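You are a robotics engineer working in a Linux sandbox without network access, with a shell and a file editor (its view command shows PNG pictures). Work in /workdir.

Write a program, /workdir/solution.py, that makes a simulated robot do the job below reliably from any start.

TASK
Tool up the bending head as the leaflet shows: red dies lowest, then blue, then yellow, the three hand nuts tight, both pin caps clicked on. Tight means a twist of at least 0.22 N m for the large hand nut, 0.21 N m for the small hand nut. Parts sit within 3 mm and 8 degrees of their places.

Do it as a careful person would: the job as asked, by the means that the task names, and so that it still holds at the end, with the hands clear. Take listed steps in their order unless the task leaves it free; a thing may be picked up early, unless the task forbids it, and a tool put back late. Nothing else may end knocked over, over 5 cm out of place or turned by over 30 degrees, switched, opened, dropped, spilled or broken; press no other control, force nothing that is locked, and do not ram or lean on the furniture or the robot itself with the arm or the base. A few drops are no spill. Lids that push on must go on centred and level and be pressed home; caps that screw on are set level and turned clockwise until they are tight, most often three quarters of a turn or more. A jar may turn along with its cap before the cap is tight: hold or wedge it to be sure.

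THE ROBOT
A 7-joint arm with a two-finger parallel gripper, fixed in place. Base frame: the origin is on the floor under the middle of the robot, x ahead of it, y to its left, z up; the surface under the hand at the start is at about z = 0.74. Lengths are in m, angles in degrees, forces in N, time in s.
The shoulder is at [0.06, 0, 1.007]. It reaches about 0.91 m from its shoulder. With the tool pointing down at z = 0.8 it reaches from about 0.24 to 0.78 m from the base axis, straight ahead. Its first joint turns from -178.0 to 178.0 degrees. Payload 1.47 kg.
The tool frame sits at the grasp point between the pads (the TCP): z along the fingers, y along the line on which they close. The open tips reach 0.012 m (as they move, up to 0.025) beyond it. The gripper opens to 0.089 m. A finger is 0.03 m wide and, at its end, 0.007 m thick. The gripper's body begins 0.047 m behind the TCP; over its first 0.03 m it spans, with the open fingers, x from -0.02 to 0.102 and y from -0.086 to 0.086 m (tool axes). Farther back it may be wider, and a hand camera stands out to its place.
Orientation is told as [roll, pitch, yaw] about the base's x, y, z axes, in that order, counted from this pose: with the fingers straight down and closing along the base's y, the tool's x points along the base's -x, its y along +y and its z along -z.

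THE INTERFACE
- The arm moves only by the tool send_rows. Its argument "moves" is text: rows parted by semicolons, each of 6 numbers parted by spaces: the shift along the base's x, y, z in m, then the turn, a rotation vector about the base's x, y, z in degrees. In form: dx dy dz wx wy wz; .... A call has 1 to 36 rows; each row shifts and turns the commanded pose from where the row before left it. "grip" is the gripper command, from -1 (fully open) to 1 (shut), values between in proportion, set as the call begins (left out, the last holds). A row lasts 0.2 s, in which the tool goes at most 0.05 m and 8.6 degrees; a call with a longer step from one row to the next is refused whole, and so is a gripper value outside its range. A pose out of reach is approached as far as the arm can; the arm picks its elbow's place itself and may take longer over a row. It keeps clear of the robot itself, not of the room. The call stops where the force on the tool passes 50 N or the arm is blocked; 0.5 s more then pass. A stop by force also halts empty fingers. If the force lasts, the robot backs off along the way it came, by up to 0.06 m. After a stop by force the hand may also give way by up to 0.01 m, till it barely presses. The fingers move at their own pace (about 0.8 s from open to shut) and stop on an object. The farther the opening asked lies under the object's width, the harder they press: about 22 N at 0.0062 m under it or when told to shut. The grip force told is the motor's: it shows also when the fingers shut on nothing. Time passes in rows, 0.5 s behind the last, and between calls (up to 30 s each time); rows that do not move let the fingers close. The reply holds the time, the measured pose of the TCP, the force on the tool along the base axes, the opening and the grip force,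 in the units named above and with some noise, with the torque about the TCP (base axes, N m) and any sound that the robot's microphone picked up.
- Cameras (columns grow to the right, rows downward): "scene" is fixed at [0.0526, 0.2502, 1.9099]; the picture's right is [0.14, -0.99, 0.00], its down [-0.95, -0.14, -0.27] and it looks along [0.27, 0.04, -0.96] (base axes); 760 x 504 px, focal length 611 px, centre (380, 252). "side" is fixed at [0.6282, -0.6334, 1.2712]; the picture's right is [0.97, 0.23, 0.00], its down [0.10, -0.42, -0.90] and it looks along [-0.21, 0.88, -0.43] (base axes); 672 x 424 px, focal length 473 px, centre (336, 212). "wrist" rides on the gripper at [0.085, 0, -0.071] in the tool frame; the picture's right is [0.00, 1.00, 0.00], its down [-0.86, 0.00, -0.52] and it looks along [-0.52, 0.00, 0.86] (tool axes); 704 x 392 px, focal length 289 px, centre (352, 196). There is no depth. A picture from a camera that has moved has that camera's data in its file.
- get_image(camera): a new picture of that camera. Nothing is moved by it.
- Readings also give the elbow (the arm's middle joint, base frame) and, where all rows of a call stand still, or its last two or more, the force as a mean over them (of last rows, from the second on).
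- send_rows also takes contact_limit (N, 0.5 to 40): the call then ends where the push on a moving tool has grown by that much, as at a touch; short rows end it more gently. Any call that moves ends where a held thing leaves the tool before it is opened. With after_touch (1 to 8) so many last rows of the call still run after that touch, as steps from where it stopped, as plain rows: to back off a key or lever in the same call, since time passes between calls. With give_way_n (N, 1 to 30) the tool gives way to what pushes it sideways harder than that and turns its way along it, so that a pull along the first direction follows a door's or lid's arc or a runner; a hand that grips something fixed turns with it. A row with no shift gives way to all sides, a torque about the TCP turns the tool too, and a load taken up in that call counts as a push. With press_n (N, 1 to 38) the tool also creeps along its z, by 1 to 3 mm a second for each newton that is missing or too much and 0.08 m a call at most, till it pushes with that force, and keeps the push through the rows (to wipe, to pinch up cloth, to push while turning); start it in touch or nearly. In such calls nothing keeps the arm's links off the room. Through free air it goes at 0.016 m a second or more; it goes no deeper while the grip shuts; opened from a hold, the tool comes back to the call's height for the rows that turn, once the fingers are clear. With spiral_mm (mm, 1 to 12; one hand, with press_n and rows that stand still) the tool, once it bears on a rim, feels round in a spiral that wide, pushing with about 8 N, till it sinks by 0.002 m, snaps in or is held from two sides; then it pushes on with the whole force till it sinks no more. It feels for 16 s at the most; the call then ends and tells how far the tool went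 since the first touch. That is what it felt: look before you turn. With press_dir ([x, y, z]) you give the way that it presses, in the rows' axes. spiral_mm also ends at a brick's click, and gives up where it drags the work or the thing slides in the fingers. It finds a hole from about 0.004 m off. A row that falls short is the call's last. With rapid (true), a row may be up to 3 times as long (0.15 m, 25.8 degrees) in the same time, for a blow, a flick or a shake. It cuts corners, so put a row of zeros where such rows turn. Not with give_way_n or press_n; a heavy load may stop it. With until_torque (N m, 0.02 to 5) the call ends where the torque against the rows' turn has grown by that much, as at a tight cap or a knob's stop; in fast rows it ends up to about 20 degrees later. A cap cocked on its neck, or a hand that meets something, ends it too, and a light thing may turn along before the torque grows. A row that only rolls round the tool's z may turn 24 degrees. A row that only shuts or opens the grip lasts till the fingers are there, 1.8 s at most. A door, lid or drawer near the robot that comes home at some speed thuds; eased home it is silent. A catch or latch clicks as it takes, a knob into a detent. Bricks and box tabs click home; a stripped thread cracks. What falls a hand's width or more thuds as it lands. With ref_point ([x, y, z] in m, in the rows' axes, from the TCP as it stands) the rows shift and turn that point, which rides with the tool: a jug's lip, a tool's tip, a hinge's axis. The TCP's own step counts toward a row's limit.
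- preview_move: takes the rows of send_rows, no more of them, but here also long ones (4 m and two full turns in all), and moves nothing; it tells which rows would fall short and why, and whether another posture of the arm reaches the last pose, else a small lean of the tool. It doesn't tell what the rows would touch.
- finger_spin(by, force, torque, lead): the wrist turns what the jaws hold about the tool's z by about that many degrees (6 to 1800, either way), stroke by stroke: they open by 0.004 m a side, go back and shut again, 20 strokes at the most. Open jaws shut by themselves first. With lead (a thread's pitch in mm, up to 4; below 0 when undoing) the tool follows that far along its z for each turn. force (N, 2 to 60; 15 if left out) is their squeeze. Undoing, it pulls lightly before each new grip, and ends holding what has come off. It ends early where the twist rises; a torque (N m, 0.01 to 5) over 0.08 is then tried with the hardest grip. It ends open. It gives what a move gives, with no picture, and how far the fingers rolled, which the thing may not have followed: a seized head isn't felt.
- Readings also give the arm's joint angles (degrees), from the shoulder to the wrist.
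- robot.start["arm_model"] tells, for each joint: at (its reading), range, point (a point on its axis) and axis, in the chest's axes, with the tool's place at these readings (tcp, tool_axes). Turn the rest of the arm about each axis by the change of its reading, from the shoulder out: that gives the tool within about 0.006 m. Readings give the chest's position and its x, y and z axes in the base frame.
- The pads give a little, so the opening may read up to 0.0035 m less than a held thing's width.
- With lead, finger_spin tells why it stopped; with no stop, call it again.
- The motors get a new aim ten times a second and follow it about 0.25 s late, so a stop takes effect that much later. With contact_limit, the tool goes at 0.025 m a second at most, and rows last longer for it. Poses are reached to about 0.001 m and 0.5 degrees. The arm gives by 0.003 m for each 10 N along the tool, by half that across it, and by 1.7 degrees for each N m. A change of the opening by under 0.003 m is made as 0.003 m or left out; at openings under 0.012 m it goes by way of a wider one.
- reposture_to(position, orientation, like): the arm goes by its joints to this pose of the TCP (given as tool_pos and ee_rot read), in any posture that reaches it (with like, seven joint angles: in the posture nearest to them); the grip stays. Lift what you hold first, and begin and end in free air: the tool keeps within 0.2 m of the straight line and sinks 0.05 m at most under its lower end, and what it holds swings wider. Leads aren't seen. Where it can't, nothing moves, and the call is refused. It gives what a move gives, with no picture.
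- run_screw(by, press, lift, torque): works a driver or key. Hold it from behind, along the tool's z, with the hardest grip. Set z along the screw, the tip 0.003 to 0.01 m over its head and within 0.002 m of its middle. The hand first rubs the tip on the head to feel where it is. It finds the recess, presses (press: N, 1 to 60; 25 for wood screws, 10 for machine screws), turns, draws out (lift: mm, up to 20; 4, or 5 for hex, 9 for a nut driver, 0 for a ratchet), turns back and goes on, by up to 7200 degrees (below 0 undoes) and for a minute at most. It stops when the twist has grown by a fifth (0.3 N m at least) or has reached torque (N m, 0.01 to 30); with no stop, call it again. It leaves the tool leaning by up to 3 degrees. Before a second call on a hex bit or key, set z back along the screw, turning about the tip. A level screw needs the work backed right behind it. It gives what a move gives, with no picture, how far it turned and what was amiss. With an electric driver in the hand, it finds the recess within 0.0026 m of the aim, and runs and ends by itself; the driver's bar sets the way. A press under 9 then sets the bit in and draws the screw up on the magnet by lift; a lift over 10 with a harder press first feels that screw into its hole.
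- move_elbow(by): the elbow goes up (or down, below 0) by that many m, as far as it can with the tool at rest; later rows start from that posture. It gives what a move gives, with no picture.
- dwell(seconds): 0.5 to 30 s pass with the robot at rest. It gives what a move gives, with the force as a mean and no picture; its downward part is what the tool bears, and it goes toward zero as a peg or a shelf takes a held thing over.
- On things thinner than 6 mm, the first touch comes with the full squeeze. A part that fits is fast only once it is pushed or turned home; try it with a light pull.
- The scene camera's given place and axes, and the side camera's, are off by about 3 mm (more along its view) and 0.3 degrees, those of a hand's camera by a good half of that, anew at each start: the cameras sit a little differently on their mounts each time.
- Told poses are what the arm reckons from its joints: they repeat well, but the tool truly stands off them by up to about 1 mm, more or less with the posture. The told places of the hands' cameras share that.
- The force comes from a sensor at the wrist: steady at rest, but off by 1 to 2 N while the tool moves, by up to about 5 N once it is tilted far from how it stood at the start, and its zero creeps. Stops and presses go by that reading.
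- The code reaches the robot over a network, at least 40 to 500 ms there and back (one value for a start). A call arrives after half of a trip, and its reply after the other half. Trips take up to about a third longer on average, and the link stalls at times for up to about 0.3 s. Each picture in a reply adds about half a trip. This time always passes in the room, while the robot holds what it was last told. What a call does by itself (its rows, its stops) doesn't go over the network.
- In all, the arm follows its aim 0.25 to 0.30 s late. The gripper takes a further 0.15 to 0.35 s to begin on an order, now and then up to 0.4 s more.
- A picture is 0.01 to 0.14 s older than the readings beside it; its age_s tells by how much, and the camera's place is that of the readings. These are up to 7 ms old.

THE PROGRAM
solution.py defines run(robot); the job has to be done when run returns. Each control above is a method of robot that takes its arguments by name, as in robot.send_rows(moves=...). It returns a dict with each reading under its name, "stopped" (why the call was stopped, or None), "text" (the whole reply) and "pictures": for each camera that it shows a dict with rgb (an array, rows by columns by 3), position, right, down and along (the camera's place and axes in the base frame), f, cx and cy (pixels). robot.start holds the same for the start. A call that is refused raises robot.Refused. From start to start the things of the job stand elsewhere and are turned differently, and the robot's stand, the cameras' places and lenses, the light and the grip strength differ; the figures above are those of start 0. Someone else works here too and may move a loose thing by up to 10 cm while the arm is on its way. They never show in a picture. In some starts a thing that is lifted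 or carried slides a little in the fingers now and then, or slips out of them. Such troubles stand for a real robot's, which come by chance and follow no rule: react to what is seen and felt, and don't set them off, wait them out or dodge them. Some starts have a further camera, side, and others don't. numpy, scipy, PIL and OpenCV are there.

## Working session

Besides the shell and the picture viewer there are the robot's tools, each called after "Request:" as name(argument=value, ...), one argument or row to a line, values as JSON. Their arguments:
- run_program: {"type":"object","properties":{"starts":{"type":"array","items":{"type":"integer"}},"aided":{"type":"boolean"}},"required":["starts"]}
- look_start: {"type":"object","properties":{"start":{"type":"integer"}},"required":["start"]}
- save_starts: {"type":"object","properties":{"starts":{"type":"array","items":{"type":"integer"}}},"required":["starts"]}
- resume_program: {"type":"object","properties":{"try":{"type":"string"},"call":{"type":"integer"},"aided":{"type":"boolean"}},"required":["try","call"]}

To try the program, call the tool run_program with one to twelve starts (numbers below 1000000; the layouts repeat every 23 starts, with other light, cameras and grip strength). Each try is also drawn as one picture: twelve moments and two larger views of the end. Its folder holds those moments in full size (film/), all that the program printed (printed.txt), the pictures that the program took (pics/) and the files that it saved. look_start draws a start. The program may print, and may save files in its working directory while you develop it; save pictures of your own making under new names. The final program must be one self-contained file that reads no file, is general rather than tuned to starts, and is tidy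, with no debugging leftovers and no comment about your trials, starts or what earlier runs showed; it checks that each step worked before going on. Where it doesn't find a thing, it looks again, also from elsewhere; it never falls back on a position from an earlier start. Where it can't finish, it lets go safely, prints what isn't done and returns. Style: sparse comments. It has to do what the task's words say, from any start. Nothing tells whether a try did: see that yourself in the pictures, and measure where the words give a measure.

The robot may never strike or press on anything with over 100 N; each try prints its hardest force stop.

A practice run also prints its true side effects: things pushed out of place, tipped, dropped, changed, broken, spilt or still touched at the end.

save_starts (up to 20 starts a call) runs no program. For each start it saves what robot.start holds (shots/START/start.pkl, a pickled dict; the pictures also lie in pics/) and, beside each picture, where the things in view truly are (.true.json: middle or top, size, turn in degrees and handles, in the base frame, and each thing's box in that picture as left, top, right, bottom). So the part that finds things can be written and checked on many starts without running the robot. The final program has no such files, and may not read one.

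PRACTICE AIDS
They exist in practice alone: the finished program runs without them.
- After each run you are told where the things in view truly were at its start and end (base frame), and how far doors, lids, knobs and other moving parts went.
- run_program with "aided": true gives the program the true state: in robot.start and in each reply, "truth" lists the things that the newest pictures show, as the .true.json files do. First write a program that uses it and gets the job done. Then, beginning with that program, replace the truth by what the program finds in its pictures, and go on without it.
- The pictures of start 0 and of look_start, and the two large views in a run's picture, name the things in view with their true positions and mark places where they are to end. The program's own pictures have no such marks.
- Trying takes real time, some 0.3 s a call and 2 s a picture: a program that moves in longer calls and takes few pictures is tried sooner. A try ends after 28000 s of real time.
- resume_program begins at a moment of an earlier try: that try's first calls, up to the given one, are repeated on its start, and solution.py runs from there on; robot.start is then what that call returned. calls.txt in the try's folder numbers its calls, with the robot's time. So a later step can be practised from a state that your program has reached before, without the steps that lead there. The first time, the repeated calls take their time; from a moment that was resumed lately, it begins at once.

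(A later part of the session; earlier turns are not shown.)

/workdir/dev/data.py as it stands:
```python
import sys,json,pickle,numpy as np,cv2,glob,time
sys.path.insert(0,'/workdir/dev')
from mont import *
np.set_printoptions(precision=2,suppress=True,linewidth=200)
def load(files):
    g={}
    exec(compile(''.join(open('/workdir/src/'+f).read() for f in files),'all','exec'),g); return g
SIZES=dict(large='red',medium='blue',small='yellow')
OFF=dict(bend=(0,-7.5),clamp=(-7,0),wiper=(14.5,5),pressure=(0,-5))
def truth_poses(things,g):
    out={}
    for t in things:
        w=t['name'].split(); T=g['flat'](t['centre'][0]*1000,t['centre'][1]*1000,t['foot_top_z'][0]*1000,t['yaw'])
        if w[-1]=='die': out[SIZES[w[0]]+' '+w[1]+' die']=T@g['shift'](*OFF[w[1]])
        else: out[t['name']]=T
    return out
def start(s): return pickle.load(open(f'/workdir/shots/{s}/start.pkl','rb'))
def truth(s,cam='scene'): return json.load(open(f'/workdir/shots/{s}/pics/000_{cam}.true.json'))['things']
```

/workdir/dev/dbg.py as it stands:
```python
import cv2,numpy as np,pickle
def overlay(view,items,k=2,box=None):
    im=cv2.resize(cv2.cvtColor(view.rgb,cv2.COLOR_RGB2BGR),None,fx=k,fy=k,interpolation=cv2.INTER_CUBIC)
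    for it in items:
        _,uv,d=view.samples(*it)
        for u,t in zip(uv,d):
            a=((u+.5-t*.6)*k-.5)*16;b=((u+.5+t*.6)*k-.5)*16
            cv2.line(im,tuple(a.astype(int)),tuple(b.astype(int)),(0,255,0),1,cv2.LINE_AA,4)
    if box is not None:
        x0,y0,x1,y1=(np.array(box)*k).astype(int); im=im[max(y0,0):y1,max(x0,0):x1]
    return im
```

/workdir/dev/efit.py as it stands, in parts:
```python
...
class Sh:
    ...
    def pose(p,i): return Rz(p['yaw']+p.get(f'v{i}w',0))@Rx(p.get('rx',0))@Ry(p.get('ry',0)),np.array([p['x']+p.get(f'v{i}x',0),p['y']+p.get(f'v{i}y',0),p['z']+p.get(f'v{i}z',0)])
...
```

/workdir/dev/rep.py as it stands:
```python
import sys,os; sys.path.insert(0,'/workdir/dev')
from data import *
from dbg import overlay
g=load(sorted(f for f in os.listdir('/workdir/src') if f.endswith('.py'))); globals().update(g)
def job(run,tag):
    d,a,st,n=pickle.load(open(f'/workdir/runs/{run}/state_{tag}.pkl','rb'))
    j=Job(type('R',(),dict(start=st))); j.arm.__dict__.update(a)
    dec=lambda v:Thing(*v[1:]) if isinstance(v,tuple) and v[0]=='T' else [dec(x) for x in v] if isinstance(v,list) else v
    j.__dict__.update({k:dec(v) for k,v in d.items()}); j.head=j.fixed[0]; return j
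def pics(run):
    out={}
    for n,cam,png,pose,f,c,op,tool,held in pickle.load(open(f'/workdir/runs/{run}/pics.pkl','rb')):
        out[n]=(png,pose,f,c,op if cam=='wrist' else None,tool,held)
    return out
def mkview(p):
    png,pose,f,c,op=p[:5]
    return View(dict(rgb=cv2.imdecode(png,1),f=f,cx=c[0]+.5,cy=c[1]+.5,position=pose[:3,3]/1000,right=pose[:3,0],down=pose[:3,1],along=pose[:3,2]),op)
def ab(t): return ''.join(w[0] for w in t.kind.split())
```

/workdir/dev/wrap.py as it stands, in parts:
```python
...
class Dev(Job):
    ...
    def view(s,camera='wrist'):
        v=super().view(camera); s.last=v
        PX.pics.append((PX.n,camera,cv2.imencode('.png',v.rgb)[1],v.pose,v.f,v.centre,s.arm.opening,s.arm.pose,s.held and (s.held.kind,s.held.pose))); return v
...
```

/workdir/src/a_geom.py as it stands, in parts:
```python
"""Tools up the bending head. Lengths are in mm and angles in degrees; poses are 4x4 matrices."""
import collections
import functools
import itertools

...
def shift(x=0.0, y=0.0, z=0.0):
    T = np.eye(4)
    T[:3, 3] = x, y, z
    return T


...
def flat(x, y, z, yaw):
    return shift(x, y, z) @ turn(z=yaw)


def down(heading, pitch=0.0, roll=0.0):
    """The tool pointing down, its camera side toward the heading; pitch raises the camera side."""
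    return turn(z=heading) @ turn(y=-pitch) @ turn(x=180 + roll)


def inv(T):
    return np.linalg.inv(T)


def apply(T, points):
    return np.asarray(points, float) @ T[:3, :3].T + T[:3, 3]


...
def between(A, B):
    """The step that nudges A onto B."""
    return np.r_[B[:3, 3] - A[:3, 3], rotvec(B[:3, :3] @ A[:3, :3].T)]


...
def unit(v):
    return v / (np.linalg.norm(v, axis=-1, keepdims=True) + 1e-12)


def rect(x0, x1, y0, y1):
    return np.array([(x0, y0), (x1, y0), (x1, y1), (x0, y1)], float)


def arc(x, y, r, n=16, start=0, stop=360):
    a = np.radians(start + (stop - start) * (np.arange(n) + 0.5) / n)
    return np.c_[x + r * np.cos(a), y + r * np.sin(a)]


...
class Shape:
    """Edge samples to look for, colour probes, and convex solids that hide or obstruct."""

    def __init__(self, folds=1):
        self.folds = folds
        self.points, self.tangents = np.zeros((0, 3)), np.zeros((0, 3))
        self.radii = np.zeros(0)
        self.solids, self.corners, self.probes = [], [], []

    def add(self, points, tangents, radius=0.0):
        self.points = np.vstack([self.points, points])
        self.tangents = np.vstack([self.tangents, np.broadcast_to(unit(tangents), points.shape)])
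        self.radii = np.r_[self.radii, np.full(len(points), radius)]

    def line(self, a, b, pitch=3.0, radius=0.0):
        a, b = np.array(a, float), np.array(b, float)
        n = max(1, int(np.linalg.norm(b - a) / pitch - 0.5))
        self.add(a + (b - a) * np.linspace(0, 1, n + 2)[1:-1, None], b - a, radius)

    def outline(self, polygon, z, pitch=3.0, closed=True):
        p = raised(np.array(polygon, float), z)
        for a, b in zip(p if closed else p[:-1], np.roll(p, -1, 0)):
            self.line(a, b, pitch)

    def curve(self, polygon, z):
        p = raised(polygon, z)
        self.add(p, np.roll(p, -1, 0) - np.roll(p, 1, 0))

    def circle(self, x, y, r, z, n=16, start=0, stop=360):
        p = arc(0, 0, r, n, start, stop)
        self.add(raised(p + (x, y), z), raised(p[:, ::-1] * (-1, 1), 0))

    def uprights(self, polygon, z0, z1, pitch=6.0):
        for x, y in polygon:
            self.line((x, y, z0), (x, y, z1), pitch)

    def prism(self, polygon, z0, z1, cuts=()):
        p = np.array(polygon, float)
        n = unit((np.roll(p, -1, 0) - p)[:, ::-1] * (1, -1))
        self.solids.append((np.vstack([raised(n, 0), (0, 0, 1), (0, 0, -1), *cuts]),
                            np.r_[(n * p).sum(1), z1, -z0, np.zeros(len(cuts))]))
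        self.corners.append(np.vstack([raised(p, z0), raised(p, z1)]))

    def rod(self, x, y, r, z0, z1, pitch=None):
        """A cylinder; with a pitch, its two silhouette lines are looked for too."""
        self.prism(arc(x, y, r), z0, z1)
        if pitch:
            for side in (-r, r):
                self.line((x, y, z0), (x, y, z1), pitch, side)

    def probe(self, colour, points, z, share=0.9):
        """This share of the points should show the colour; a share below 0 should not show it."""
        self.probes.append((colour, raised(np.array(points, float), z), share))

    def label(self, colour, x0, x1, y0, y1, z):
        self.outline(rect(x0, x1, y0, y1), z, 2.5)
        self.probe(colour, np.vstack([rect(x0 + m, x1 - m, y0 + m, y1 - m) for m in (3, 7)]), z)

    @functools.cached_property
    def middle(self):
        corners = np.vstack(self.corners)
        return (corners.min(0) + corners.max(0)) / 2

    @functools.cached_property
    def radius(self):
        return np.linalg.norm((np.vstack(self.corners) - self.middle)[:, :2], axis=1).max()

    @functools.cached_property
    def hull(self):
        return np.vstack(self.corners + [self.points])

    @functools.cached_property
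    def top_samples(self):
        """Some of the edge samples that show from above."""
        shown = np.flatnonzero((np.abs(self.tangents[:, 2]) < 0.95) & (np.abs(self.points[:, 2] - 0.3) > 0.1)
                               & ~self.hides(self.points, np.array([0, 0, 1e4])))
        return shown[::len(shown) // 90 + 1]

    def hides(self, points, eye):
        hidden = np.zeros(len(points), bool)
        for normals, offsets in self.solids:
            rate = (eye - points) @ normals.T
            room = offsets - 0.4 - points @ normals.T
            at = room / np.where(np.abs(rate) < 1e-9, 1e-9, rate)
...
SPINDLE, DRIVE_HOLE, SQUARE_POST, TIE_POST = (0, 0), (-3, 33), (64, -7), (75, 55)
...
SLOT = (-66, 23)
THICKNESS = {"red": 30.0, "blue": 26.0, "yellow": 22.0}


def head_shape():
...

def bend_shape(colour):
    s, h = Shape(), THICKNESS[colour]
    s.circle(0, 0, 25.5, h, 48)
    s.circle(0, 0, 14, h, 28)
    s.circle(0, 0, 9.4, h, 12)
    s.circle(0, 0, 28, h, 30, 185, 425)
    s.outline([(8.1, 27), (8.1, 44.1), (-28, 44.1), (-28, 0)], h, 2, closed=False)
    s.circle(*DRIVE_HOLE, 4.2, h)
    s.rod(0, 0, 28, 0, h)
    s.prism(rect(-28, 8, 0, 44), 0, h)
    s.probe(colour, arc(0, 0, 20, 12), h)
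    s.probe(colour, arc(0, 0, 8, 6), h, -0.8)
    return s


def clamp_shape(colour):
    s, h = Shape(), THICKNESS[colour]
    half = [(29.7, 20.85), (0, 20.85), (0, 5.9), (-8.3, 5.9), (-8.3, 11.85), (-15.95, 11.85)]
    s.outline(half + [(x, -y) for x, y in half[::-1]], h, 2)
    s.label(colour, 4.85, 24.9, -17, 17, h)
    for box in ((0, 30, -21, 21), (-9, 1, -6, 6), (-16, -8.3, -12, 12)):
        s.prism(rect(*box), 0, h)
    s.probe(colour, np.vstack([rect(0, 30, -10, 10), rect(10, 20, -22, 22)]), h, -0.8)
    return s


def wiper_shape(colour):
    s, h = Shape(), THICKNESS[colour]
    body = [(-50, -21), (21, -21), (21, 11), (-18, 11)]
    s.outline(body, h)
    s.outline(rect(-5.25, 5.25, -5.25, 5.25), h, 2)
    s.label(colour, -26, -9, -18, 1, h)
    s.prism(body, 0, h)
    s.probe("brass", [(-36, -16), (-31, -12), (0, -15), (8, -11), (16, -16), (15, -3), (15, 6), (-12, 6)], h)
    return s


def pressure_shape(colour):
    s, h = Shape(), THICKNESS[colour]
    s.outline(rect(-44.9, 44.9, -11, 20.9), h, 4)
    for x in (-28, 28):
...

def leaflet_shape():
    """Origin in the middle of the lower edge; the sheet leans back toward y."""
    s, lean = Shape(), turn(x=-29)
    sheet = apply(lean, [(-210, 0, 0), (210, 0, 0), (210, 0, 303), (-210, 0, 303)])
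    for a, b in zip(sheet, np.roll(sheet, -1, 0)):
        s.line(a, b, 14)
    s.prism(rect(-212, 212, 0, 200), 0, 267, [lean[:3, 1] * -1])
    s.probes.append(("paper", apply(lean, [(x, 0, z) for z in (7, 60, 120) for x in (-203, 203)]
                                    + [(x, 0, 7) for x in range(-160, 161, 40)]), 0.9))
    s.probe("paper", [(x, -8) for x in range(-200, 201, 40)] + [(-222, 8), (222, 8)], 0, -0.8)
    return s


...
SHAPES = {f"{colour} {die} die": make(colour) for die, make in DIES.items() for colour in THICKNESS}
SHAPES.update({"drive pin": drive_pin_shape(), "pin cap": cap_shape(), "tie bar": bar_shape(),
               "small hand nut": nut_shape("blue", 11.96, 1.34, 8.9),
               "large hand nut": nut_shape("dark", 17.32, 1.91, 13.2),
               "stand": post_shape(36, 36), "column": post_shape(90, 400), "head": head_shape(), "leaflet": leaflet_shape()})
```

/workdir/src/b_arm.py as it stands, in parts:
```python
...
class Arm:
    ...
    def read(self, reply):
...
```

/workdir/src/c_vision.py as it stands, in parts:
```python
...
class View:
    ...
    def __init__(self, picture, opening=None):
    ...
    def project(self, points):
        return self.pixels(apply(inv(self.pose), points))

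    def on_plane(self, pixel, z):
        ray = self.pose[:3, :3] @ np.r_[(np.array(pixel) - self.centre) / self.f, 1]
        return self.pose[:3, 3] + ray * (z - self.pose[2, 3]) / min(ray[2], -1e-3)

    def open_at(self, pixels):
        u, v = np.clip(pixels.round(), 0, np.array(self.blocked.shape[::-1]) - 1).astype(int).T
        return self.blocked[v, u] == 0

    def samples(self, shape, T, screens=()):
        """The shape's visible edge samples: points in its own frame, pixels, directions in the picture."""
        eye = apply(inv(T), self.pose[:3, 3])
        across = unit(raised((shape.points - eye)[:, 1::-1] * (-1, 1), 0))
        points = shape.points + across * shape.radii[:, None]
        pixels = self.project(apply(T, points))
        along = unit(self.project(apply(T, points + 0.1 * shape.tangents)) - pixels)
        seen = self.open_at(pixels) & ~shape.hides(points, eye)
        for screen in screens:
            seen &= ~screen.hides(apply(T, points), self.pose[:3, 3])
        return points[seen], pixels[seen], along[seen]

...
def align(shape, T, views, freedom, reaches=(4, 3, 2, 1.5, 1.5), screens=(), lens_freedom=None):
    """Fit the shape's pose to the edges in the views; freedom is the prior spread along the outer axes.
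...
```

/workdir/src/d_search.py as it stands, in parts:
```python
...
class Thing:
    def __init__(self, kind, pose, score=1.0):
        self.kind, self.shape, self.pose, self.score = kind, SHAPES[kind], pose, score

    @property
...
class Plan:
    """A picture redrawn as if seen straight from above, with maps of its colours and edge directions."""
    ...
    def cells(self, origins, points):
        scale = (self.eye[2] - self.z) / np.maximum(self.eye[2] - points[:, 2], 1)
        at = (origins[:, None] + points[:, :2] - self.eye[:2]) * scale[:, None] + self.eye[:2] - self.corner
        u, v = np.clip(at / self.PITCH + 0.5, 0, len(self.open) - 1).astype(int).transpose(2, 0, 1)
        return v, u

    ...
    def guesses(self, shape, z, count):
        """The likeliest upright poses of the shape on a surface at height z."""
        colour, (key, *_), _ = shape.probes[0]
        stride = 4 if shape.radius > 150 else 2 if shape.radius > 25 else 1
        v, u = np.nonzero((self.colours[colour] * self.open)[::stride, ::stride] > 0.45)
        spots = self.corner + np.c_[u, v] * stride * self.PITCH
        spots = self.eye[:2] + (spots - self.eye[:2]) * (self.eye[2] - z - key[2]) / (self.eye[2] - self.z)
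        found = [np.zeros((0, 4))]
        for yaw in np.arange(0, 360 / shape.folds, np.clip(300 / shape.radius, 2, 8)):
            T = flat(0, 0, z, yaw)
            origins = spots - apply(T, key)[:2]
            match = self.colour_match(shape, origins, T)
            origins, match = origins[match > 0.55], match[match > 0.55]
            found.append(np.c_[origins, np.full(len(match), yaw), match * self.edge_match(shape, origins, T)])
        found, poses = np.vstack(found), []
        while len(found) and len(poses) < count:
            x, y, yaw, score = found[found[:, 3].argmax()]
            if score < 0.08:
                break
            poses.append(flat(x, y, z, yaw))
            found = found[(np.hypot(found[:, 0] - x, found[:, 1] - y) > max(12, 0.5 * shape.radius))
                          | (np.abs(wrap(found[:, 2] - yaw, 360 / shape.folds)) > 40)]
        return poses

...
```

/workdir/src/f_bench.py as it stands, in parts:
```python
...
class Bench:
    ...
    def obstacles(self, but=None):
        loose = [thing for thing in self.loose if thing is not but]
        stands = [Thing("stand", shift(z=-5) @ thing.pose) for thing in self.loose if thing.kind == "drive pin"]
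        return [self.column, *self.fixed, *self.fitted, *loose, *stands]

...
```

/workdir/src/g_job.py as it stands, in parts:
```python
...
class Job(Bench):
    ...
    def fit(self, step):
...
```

View /workdir/tmp/a.png

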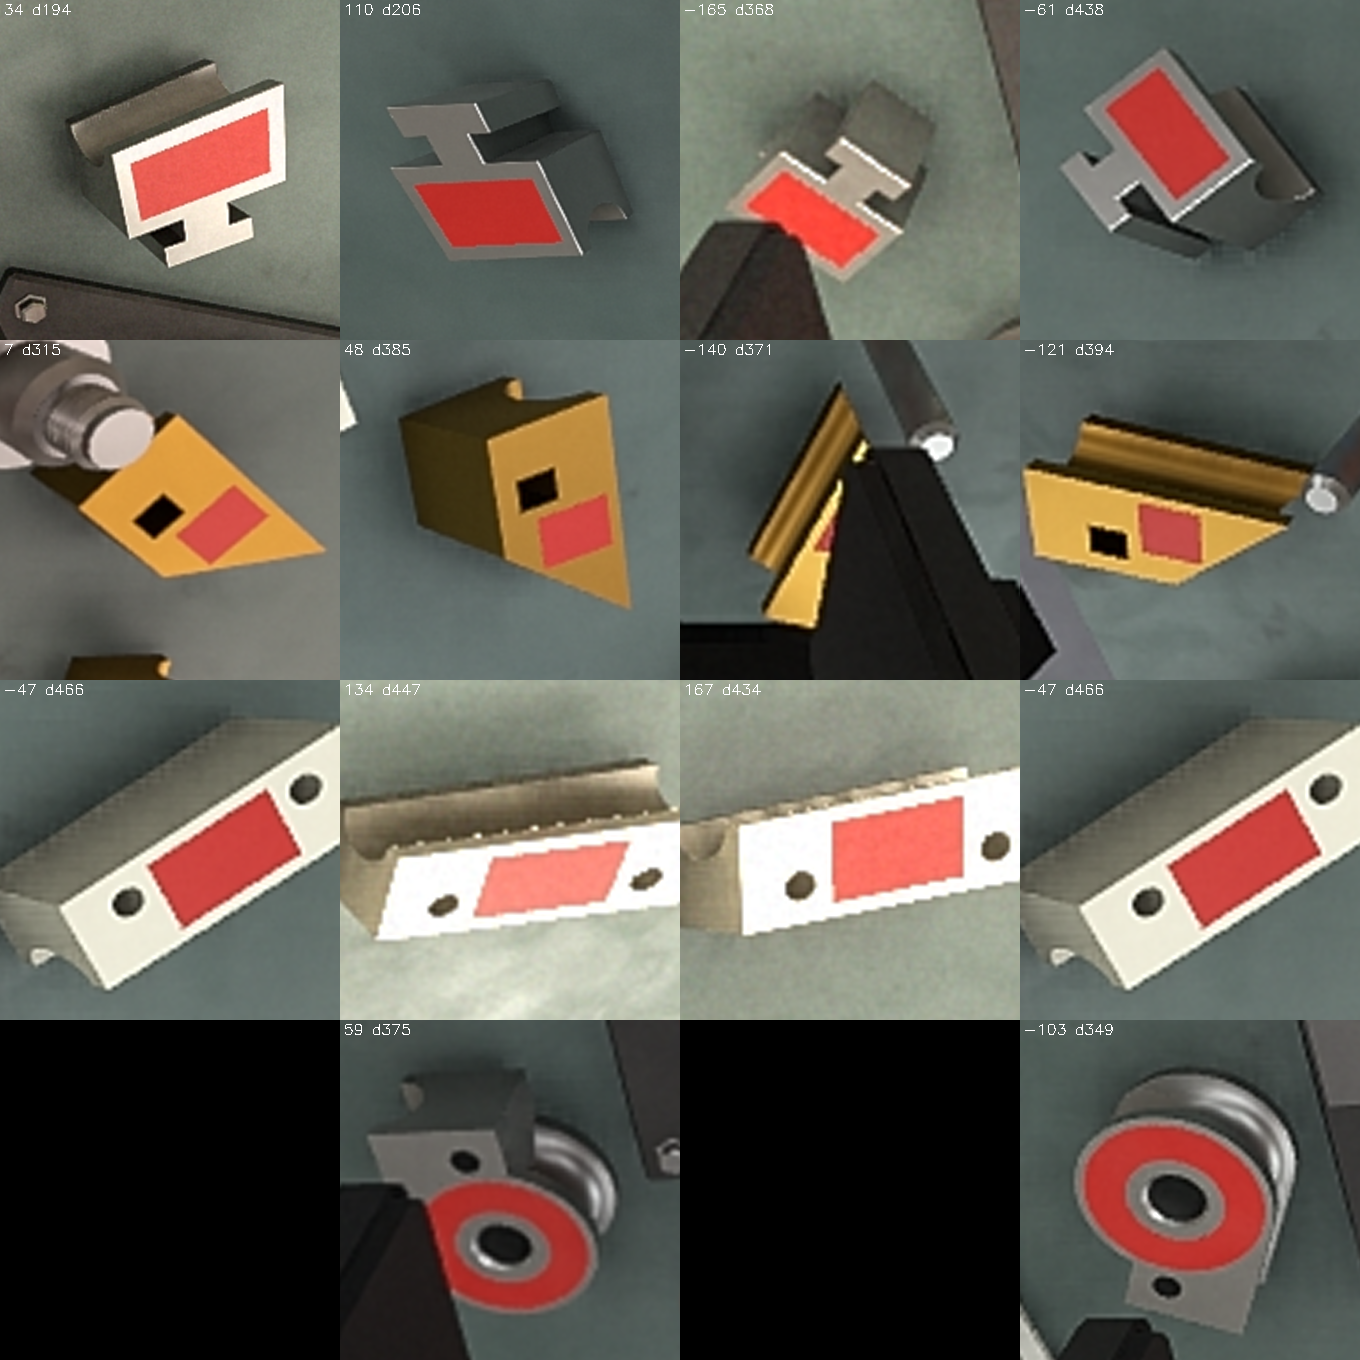

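```bash
cd /workdir && cp -r src tmp/src_v1 && python3 - <<'E'
p='src/a_geom.py'; s=open(p).read()
s=s.replace("import collections\n","import collections\nimport copy\n")
s=s.replace('''def inv(T):''','''def facing(direction):
    """A turn that brings this direction straight down."""
    T = np.eye(4)
    T[:3, :3] = Rotation.align_vectors([(0, 0, -1)], [direction])[0].as_matrix()
    return T


def inv(T):''')
s=s.replace('''    def __init__(self, folds=1):
        self.folds = folds
        self.points, self.tangents = np.zeros((0, 3)), np.zeros((0, 3))
        self.radii = np.zeros(0)
''','''    def __init__(self, folds=1, faces=()):
        self.folds, self.faces = folds, [(0, 0, -1), *faces]
        self.points, self.tangents = np.zeros((0, 3)), np.zeros((0, 3))
        self.radii, self.usual, self.below = np.zeros(0), np.zeros(0, bool), False
''')
s=s.replace('''        self.radii = np.r_[self.radii, np.full(len(points), radius)]
''','''        self.radii = np.r_[self.radii, np.full(len(points), radius)]
        self.usual = np.r_[self.usual, np.full(len(points), not self.below)]

    def underside(self):
        """The edges added from here on count only for a part that may have tipped."""
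        self.below = True
''')
s=s.replace('''    def prism(self''','''    def groove(self, a, b, height, ends):
        """A die's half-round groove from a to b, with the solid on its left."""
        radius, inward = height / 2 - 4, unit(np.subtract(b, a)[::-1] * (-1.0, 1))
        for z in (4, height - 4):
            self.line((*a, z), (*b, z))
        across, up = arc(0, 0, 1, 10, -90, 90).T
        for end in ends:
            self.add(np.c_[end + radius * across[:, None] * inward, height / 2 + radius * up],
                     np.c_[-up[:, None] * inward, across])

    def prism(self''')
s=s.replace('''    @functools.cached_property
    def top_samples(self):
        """Some of the edge samples that show from above."""
        shown = np.flatnonzero((np.abs(self.tangents[:, 2]) < 0.95) & (np.abs(self.points[:, 2] - 0.3) > 0.1)
                               & ~self.hides(self.points, np.array([0, 0, 1e4])))
''','''    @functools.cached_property
    def whole(self):
        whole = copy.copy(self)
        whole.usual = np.ones_like(self.usual)
        return whole

    @functools.cached_property
    def rests(self):
        """The poses in which the shape can lie on a level surface with its middle over the origin, upright first."""
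        corners = np.vstack(self.corners)
        return [shift(*-apply(T, self.middle)[:2], -apply(T, corners)[:, 2].min()) @ T for T in map(facing, self.faces)]

    @functools.cached_property
    def top_samples(self):
        """Some of the edge samples that show from above."""
        shown = np.flatnonzero(self.usual & (np.abs(self.tangents[:, 2]) < 0.95) & (np.abs(self.points[:, 2] - 0.3) > 0.1)
                               & ~self.hides(self.points, np.array([0, 0, 1e4])))
''')
a=s.index('def bend_shape'); b=s.index('def leaflet_shape')
s=s[:a]+'''def bend_shape(colour):
    s, h = Shape(1, [(0, 0, 1), (-1, 0, 0), (0, 1, 0)]), THICKNESS[colour]
    s.circle(0, 0, 25.5, h, 48)
    s.circle(0, 0, 14, h, 28)
    for z in (h, 0):
        s.circle(0, 0, 9.4, z, 12)
        s.circle(0, 0, 28, z, 30, 185, 425)
        s.outline([(8.1, 27), (8.1, 44.1), (-28, 44.1), (-28, 0)], z, 2, closed=False)
        s.circle(*DRIVE_HOLE, 4.2, z)
        s.underside()
    for z in (4, h - 4):
        s.circle(0, 0, 28, z, 30, 185, 425)
    s.uprights([(8, 44)], 0, h, 3)
    s.groove((-28, 44), (-28, 0), h, [(-28, 44)])
    s.rod(0, 0, 28, 0, h)
    s.prism(rect(-28, 8, 0, 44), 0, h)
    s.probe(colour, arc(0, 0, 20, 12), h)
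    s.probe(colour, arc(0, 0, 8, 6), h, -0.8)
    return s


def clamp_shape(colour):
    s, h = Shape(1, SIDES), THICKNESS[colour]
    half = [(29.7, 20.85), (0, 20.85), (0, 5.9), (-8.3, 5.9), (-8.3, 11.85), (-15.95, 11.85)]
    body = half + [(x, -y) for x, y in half[::-1]]
    s.label(colour, 4.85, 24.9, -17, 17, h)
    for z in (h, 0):
        s.outline(body, z, 2)
        s.underside()
    s.uprights([(x, y) for x, y in body if x < 1 and abs(y) > 6], 0, h, 3)
    s.groove(body[-1], body[0], h, [body[-1], body[0]])
    for box in ((0, 30, -21, 21), (-9, 1, -6, 6), (-16, -8.3, -12, 12)):
        s.prism(rect(*box), 0, h)
    s.probe(colour, np.vstack([rect(0, 30, -10, 10), rect(10, 20, -22, 22)]), h, -0.8)
    return s


def wiper_shape(colour):
    s, h = Shape(1, [*SIDES[:-1], (-1, 1, 0)]), THICKNESS[colour]
    body = [(-50, -21), (21, -21), (21, 11), (-18, 11)]
    s.label(colour, -26, -9, -18, 1, h)
    for z in (h, 0):
        s.outline(body, z)
        s.outline(rect(-5.25, 5.25, -5.25, 5.25), z, 2)
        s.underside()
    s.uprights(body[2:], 0, h, 3)
    s.groove(*body[:2], h, body[1:2])
    s.prism(body, 0, h)
    s.probe("brass", [(-36, -16), (-31, -12), (0, -15), (8, -11), (16, -16), (15, -3), (15, 6), (-12, 6)], h)
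    return s


def pressure_shape(colour):
    s, h = Shape(1, SIDES), THICKNESS[colour]
    body = rect(-44.9, 44.9, -11, 20.9)
    s.label(colour, -19, 19, -7, 17, h)
    for z in (h, 0):
        s.outline(body, z, 4)
        for x in (-28, 28):
            s.circle(x, 0, 4.5, z)
        s.underside()
    s.uprights(body[:2], 0, h, 3)
    s.groove(*body[2:], h, body[2:])
    s.prism(rect(-45, 45, -11, 21), 0, h)
    s.probe(colour, np.vstack([rect(-25, 25, 9, 16), rect(-39, 39, -5, 15)]), h, -0.8)
    return s


def bar_shape():
    s, body = Shape(2, SIDES), rect(-61.3, 61.3, -13.9, 13.9)
    for z in (16, 0):
        s.outline(body, z, 4)
        for x in (-46.5, 46.5):
            s.circle(x, 0, 8.5, z, 24)
        s.underside()
    s.uprights(body, 0, 16, 3)
    s.prism(rect(-61.5, 61.5, -14, 14), 0, 16)
    s.probe("orange", np.vstack([rect(-x, x, -8, 8) for x in (10, 22, 33)]), 16)
    s.probe("table", np.vstack([rect(-x, x, -27, 27) for x in (10, 30, 50)]), 8, 0.3)
    return s


def drive_pin_shape():
    """Origin at the tip."""
    s = Shape(360, [(1, 0, -0.058), (-1, 0, -0.058)])
    s.circle(0, 0, 8.7, 107.4, 24)
    s.circle(0, 0, 8.95, 86.5, 24)
    s.rod(0, 0, 8.95, 86.5, 106.5, 2.5)
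    s.rod(0, 0, 3.96, 36, 86.5, 2.5)
    s.underside()
    s.rod(0, 0, 3.96, 0, 36, 2.5)
    s.circle(0, 0, 3.2, 0, 12)
    s.probe("green", arc(0, 0, 4.5, 8), 108)
    return s


def post_shape(radius, height):
    s = Shape(360)
    s.rod(0, 0, radius, 0, height)
    return s


def nut_shape(colour, radius, lobe, boss, bore):
    s, a = Shape(6, SIDES), np.radians(np.arange(60) * 6 + 3)
    ring = np.c_[np.cos(a), np.sin(a)]
    s.curve(ring * (radius + lobe * np.cos(6 * a))[:, None], 26.5)
    s.curve(ring * (radius + 0.8 + lobe * np.cos(6 * a))[:, None], 14.6)
    s.rod(0, 0, radius - lobe + 0.8, 14.6, 26.5)
    s.underside()
    s.rod(0, 0, boss, 0, 14.6, 1.5)
    s.circle(0, 0, boss, 0, 36)
    s.circle(0, 0, bore, 0)
    s.probe(colour, arc(0, 0, radius - 5.5, 12), 26.5)
    s.probe("table", arc(0, 0, radius + 16, 12), 18, 0.4)
    return s


def cap_shape():
    s = Shape(360, [(0, 0, 1), (1, 0, 0), (-1, 0, 0)])
    s.circle(0, 0, 8, 18.3, 24)
    s.circle(0, 0, 9.1, 16.6, 24)
    s.circle(0, 0, 8.95, 0.3, 24)
    s.rod(0, 0, 9.2, 0, 17, 2)
    s.underside()
    s.circle(0, 0, 4.3, 0, 24)
    s.probe("dark", arc(0, 0, 4, 8), 18)
    s.probe("table", arc(0, 0, 25, 12), 9, 0.4)
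    return s


'''+s[b:]
s=s.replace('''"yellow": 22.0}
''','''"yellow": 22.0}
SIDES = [(0, 0, 1), (0, 1, 0), (0, -1, 0), (1, 0, 0), (-1, 0, 0)]
''')
s=s.replace('11.96, 1.34, 8.9)','11.96, 1.34, 8.9, 2.6)').replace('17.32, 1.91, 13.2)','17.32, 1.91, 13.2, 4.4)')
open(p,'w').write(s)

p='src/c_vision.py'; s=open(p).read()
s=s.replace('''    def on_plane(self, pixel, z):
        ray = self.pose[:3, :3] @ np.r_[(np.array(pixel) - self.centre) / self.f, 1]
        return self.pose[:3, 3] + ray * (z - self.pose[2, 3]) / min(ray[2], -1e-3)
''','''    def on_plane(self, pixels, z):
        rays = (pixels - self.centre) / self.f @ self.pose[:3, :2].T + self.pose[:3, 2]
        return self.pose[:3, 3] + rays * (z - self.pose[2, 3]) / np.minimum(rays[..., 2:], -1e-3)
''')
s=s.replace("seen = self.open_at(pixels) & ~shape","seen = shape.usual & self.open_at(pixels) & ~shape")
open(p,'w').write(s)

p='src/d_search.py'; s=open(p).read()
s=s.replace('''    def __init__(self, kind, pose, score=1.0):
        self.kind, self.shape, self.pose, self.score = kind, SHAPES[kind], pose, score
''','''    def __init__(self, kind, pose, score=1.0, tipped=False):
        self.kind, self.shape, self.pose, self.score, self.tipped = kind, SHAPES[kind], pose, score, tipped

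    @property
    def hull(self):
        return apply(self.pose, self.shape.hull)
''')
s=s.replace("> max(12, 0.5 * shape.radius))","> 0.4 * shape.radius)")
s+='''
    def outline_match(self, shape, T, shifts, screens):
        """For each shift of the pose, how many of the shape's edge samples lie along edges, less those that don't."""
        points, pixels, along = self.view.samples(shape, T, screens)
        along = unit(self.view.on_plane(pixels + along, self.z) - self.view.on_plane(pixels, self.z))[:, :2] @ (1, 1j)
        field = self.field[self.cells(shifts, apply(T, points))]
        return (-(field * along.conj() ** 2).real - 0.2).sum(1)

    def oddments(self, things):
        """Middles and half sizes of the patches on the bench that none of the things accounts for."""
        bench = cv2.morphologyEx((self.colours["table"] * self.open > 0.5).astype(np.uint8), cv2.MORPH_OPEN, np.ones((9, 9)))
        if not bench.any():
            return []
        odd, known = np.zeros_like(bench), np.zeros_like(bench)
        cv2.fillConvexPoly(odd, cv2.convexHull(cv2.findNonZero(bench)), 1)
        for thing in things:
            for corners in thing.shape.corners:
                v, u = self.cells(np.zeros((1, 2)), apply(thing.pose, corners))
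                cv2.fillConvexPoly(known, cv2.convexHull(np.c_[u[0], v[0]].astype(np.int32)), 1)
        odd &= self.open & (self.colours["table"] < 0.5) & (cv2.dilate(known, np.ones((7, 7))) == 0)
        _, _, boxes, middles = cv2.connectedComponentsWithStats(cv2.morphologyEx(odd, cv2.MORPH_OPEN, np.ones((4, 4))))
        return [(np.r_[self.corner + middle * self.PITCH, self.z], box[2:4].max() * self.PITCH / 2)
                for box, middle in zip(boxes[1:], middles[1:]) if box[4] * self.PITCH ** 2 > 130]


def lying_poses(shape, place):
    """Every way for the shape to lie on a surface at this place."""
    step = np.clip(300 / shape.radius, 5, 12)
    return [flat(*place, yaw) @ rest for rest, face in zip(shape.rests, shape.faces)
            for yaw in np.arange(0, 360 / shape.folds if abs(face[2]) == 1 else 360, step)]


def leaning_poses(shape, place, heights):
    """Poses of the shape turned every way, with its middle at these heights over the place."""
    faces = {tuple(unit(np.array(face, float)).round(3)) for face in itertools.product((-2, -1, 0, 1, 2), repeat=3)
             if any(face) and (shape.folds < 6 or face[1] == 0 and face[0] >= 0)}
    return [flat(*place[:2], place[2] + height, yaw) @ facing(face) @ shift(*-shape.middle)
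            for face in faces for yaw in range(0, 360, 15) for height in heights]


def best_fit(kind, plans, poses, span, screens, count=12):
    """The thing of this kind that explains the most edges, from among these poses shifted by up to span."""
    shape, views, steps = SHAPES[kind].whole, [plan.view for plan in plans], np.arange(-span, span + 1, 3.0)
    shifts = np.array(list(itertools.product(steps, steps)))
    rough = []
    for T in poses:
        match = sum(plan.outline_match(shape, T, shifts, screens) for plan in plans)
        rough.append((match.max(), shift(*shifts[match.argmax()]) @ T))
    starts = []
    for _, T in sorted(rough, key=lambda item: -item[0]):
        if len(starts) < count and all(np.linalg.norm(between(T, other)[3:]) > 25 for other in starts):
            starts.append(T)

    def refined(T, freedom, reaches):
        T, share, _ = align(shape, T, views, freedom, reaches, screens)
        return (share - 0.45) * sum(len(view.samples(shape, T, screens)[0]) for view in views), T, share

    fits = sorted((refined(T, (3, 3, 0.3, 0.3, 0.3, 4), (5, 3, 2, 1.5)) for T in starts), key=lambda fit: -fit[0])
    if len(views) > 1:
        fits += [refined(T, (4, 4, 4, 8, 8, 6), (7, 5, 4, 3, 2, 1.5, 1.5)) for _, T, _ in fits[:count // 2]]
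    _, T, share = max(fits, key=lambda fit: fit[0])
    return Thing(kind, T, share)
'''
open(p,'w').write(s)
E
cat > tmp/t.py <<'E'
import sys; sys.path.insert(0,'/workdir/dev')
from rep import *
ims=[]
for s,tag,kind in ((4,'r53','red bend die'),(5,'r79','blue bend die'),(8,'r67','blue bend die'),(9,'r43','red bend die'),(13,'r40','red bend die')):
    run='019_start%d'%s; j=job(run,tag); P=pics(run); j.loose=[t for t in j.loose if t.kind!=kind]; best=None
    for n in [n for n in P if n>int(tag[1:]) and P[n][4] is not None][1:8]:
        v=mkview(P[n]); c=v.on_plane(v.centre,j.table+25); t0=time.time(); pl=Plan(v,c,340); things=j.obstacles()[1:]
        odd=pl.oddments(things); line=[]
        for m,size in odd:
            if size>90: line.append('big'); continue
            near=[t for t in things if np.linalg.norm((t.middle-m)[:2])<t.shape.radius+120]
            t=best_fit(kind,[pl],lying_poses(SHAPES[kind],np.r_[m[:2],j.table]),max(15,.5*size),near,4)
            line.append((m[:2].round().tolist(),round(size),round(t.score,2)))
            if best is None or t.score>best[0].score: best=(t,v)
        print(s,n,'%.1fs'%(time.time()-t0),line)
    if best:
        t,v=best; u=v.project(t.middle); ims.append(cv2.resize(overlay(v,[(t.shape.whole,t.pose)],4,np.r_[u-45,u+45]),(360,360))); print('BEST',t.middle,t.pose[2,:3])
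cv2.imwrite('tmp/a.png',np.hstack(ims))
E
python3 tmp/t.py
```

```text
4 58 1.7s [([717.0, -55.0], 37, 0.7), ([706.0, -24.0], 8, 0.31)]
4 60 1.2s [([718.0, -59.0], 47, 0.47)]
4 62 1.7s [([728.0, -71.0], 40, 0.84), ([704.0, -46.0], 10, 0.84)]
4 64 0.1s []
4 66 0.1s []
4 68 0.1s []
4 70 1.0s [([716.0, -59.0], 40, 0.77)]
BEST [714.36 -56.62 767.47] [ 1. -0.  0.]
5 82 1.0s [([797.0, -55.0], 46, 0.38)]
5 84 1.6s [([581.0, 28.0], 26, 0.39), ([556.0, 78.0], 21, 0.41)]
5 86 2.4s [([537.0, 29.0], 9, 0.76), ([587.0, 63.0], 31, 0.34), ([557.0, 65.0], 10, 0.75)]
5 88 0.1s []
5 90 0.1s []
5 92 0.1s []
5 94 0.1s []
BEST [553.7   50.51 775.73] [-0. -1.  0.]
8 72 0.1s []
8 74 0.0s []
8 76 0.1s []
8 78 0.0s []
8 80 0.1s []
8 82 0.1s []
8 84 0.1s []
9 48 1.1s [([189.0, 561.0], 45, 0.87)]
9 50 0.8s [([186.0, 584.0], 37, 0.48)]
9 52 0.8s [([199.0, 566.0], 32, 0.9)]
9 54 0.9s [([186.0, 556.0], 39, 0.85)]
9 56 0.0s []
9 58 0.1s []
9 60 1.0s [([189.0, 576.0], 47, 0.87)]
BEST [184.46 556.88 754.74] [ 0.  0. -1.]
13 45 0.9s [([738.0, 306.0], 40, 0.92)]
13 47 0.0s []
13 49 0.0s []
13 51 0.0s []
13 53 0.0s []
13 55 1.5s [([756.0, 274.0], 14, 0.32), ([722.0, 287.0], 14, 0.86)]
13 57 0.8s [([730.0, 301.0], 35, 0.94)]
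BEST [741.35 305.4  755.21] [ 0. -0. -1.]
```

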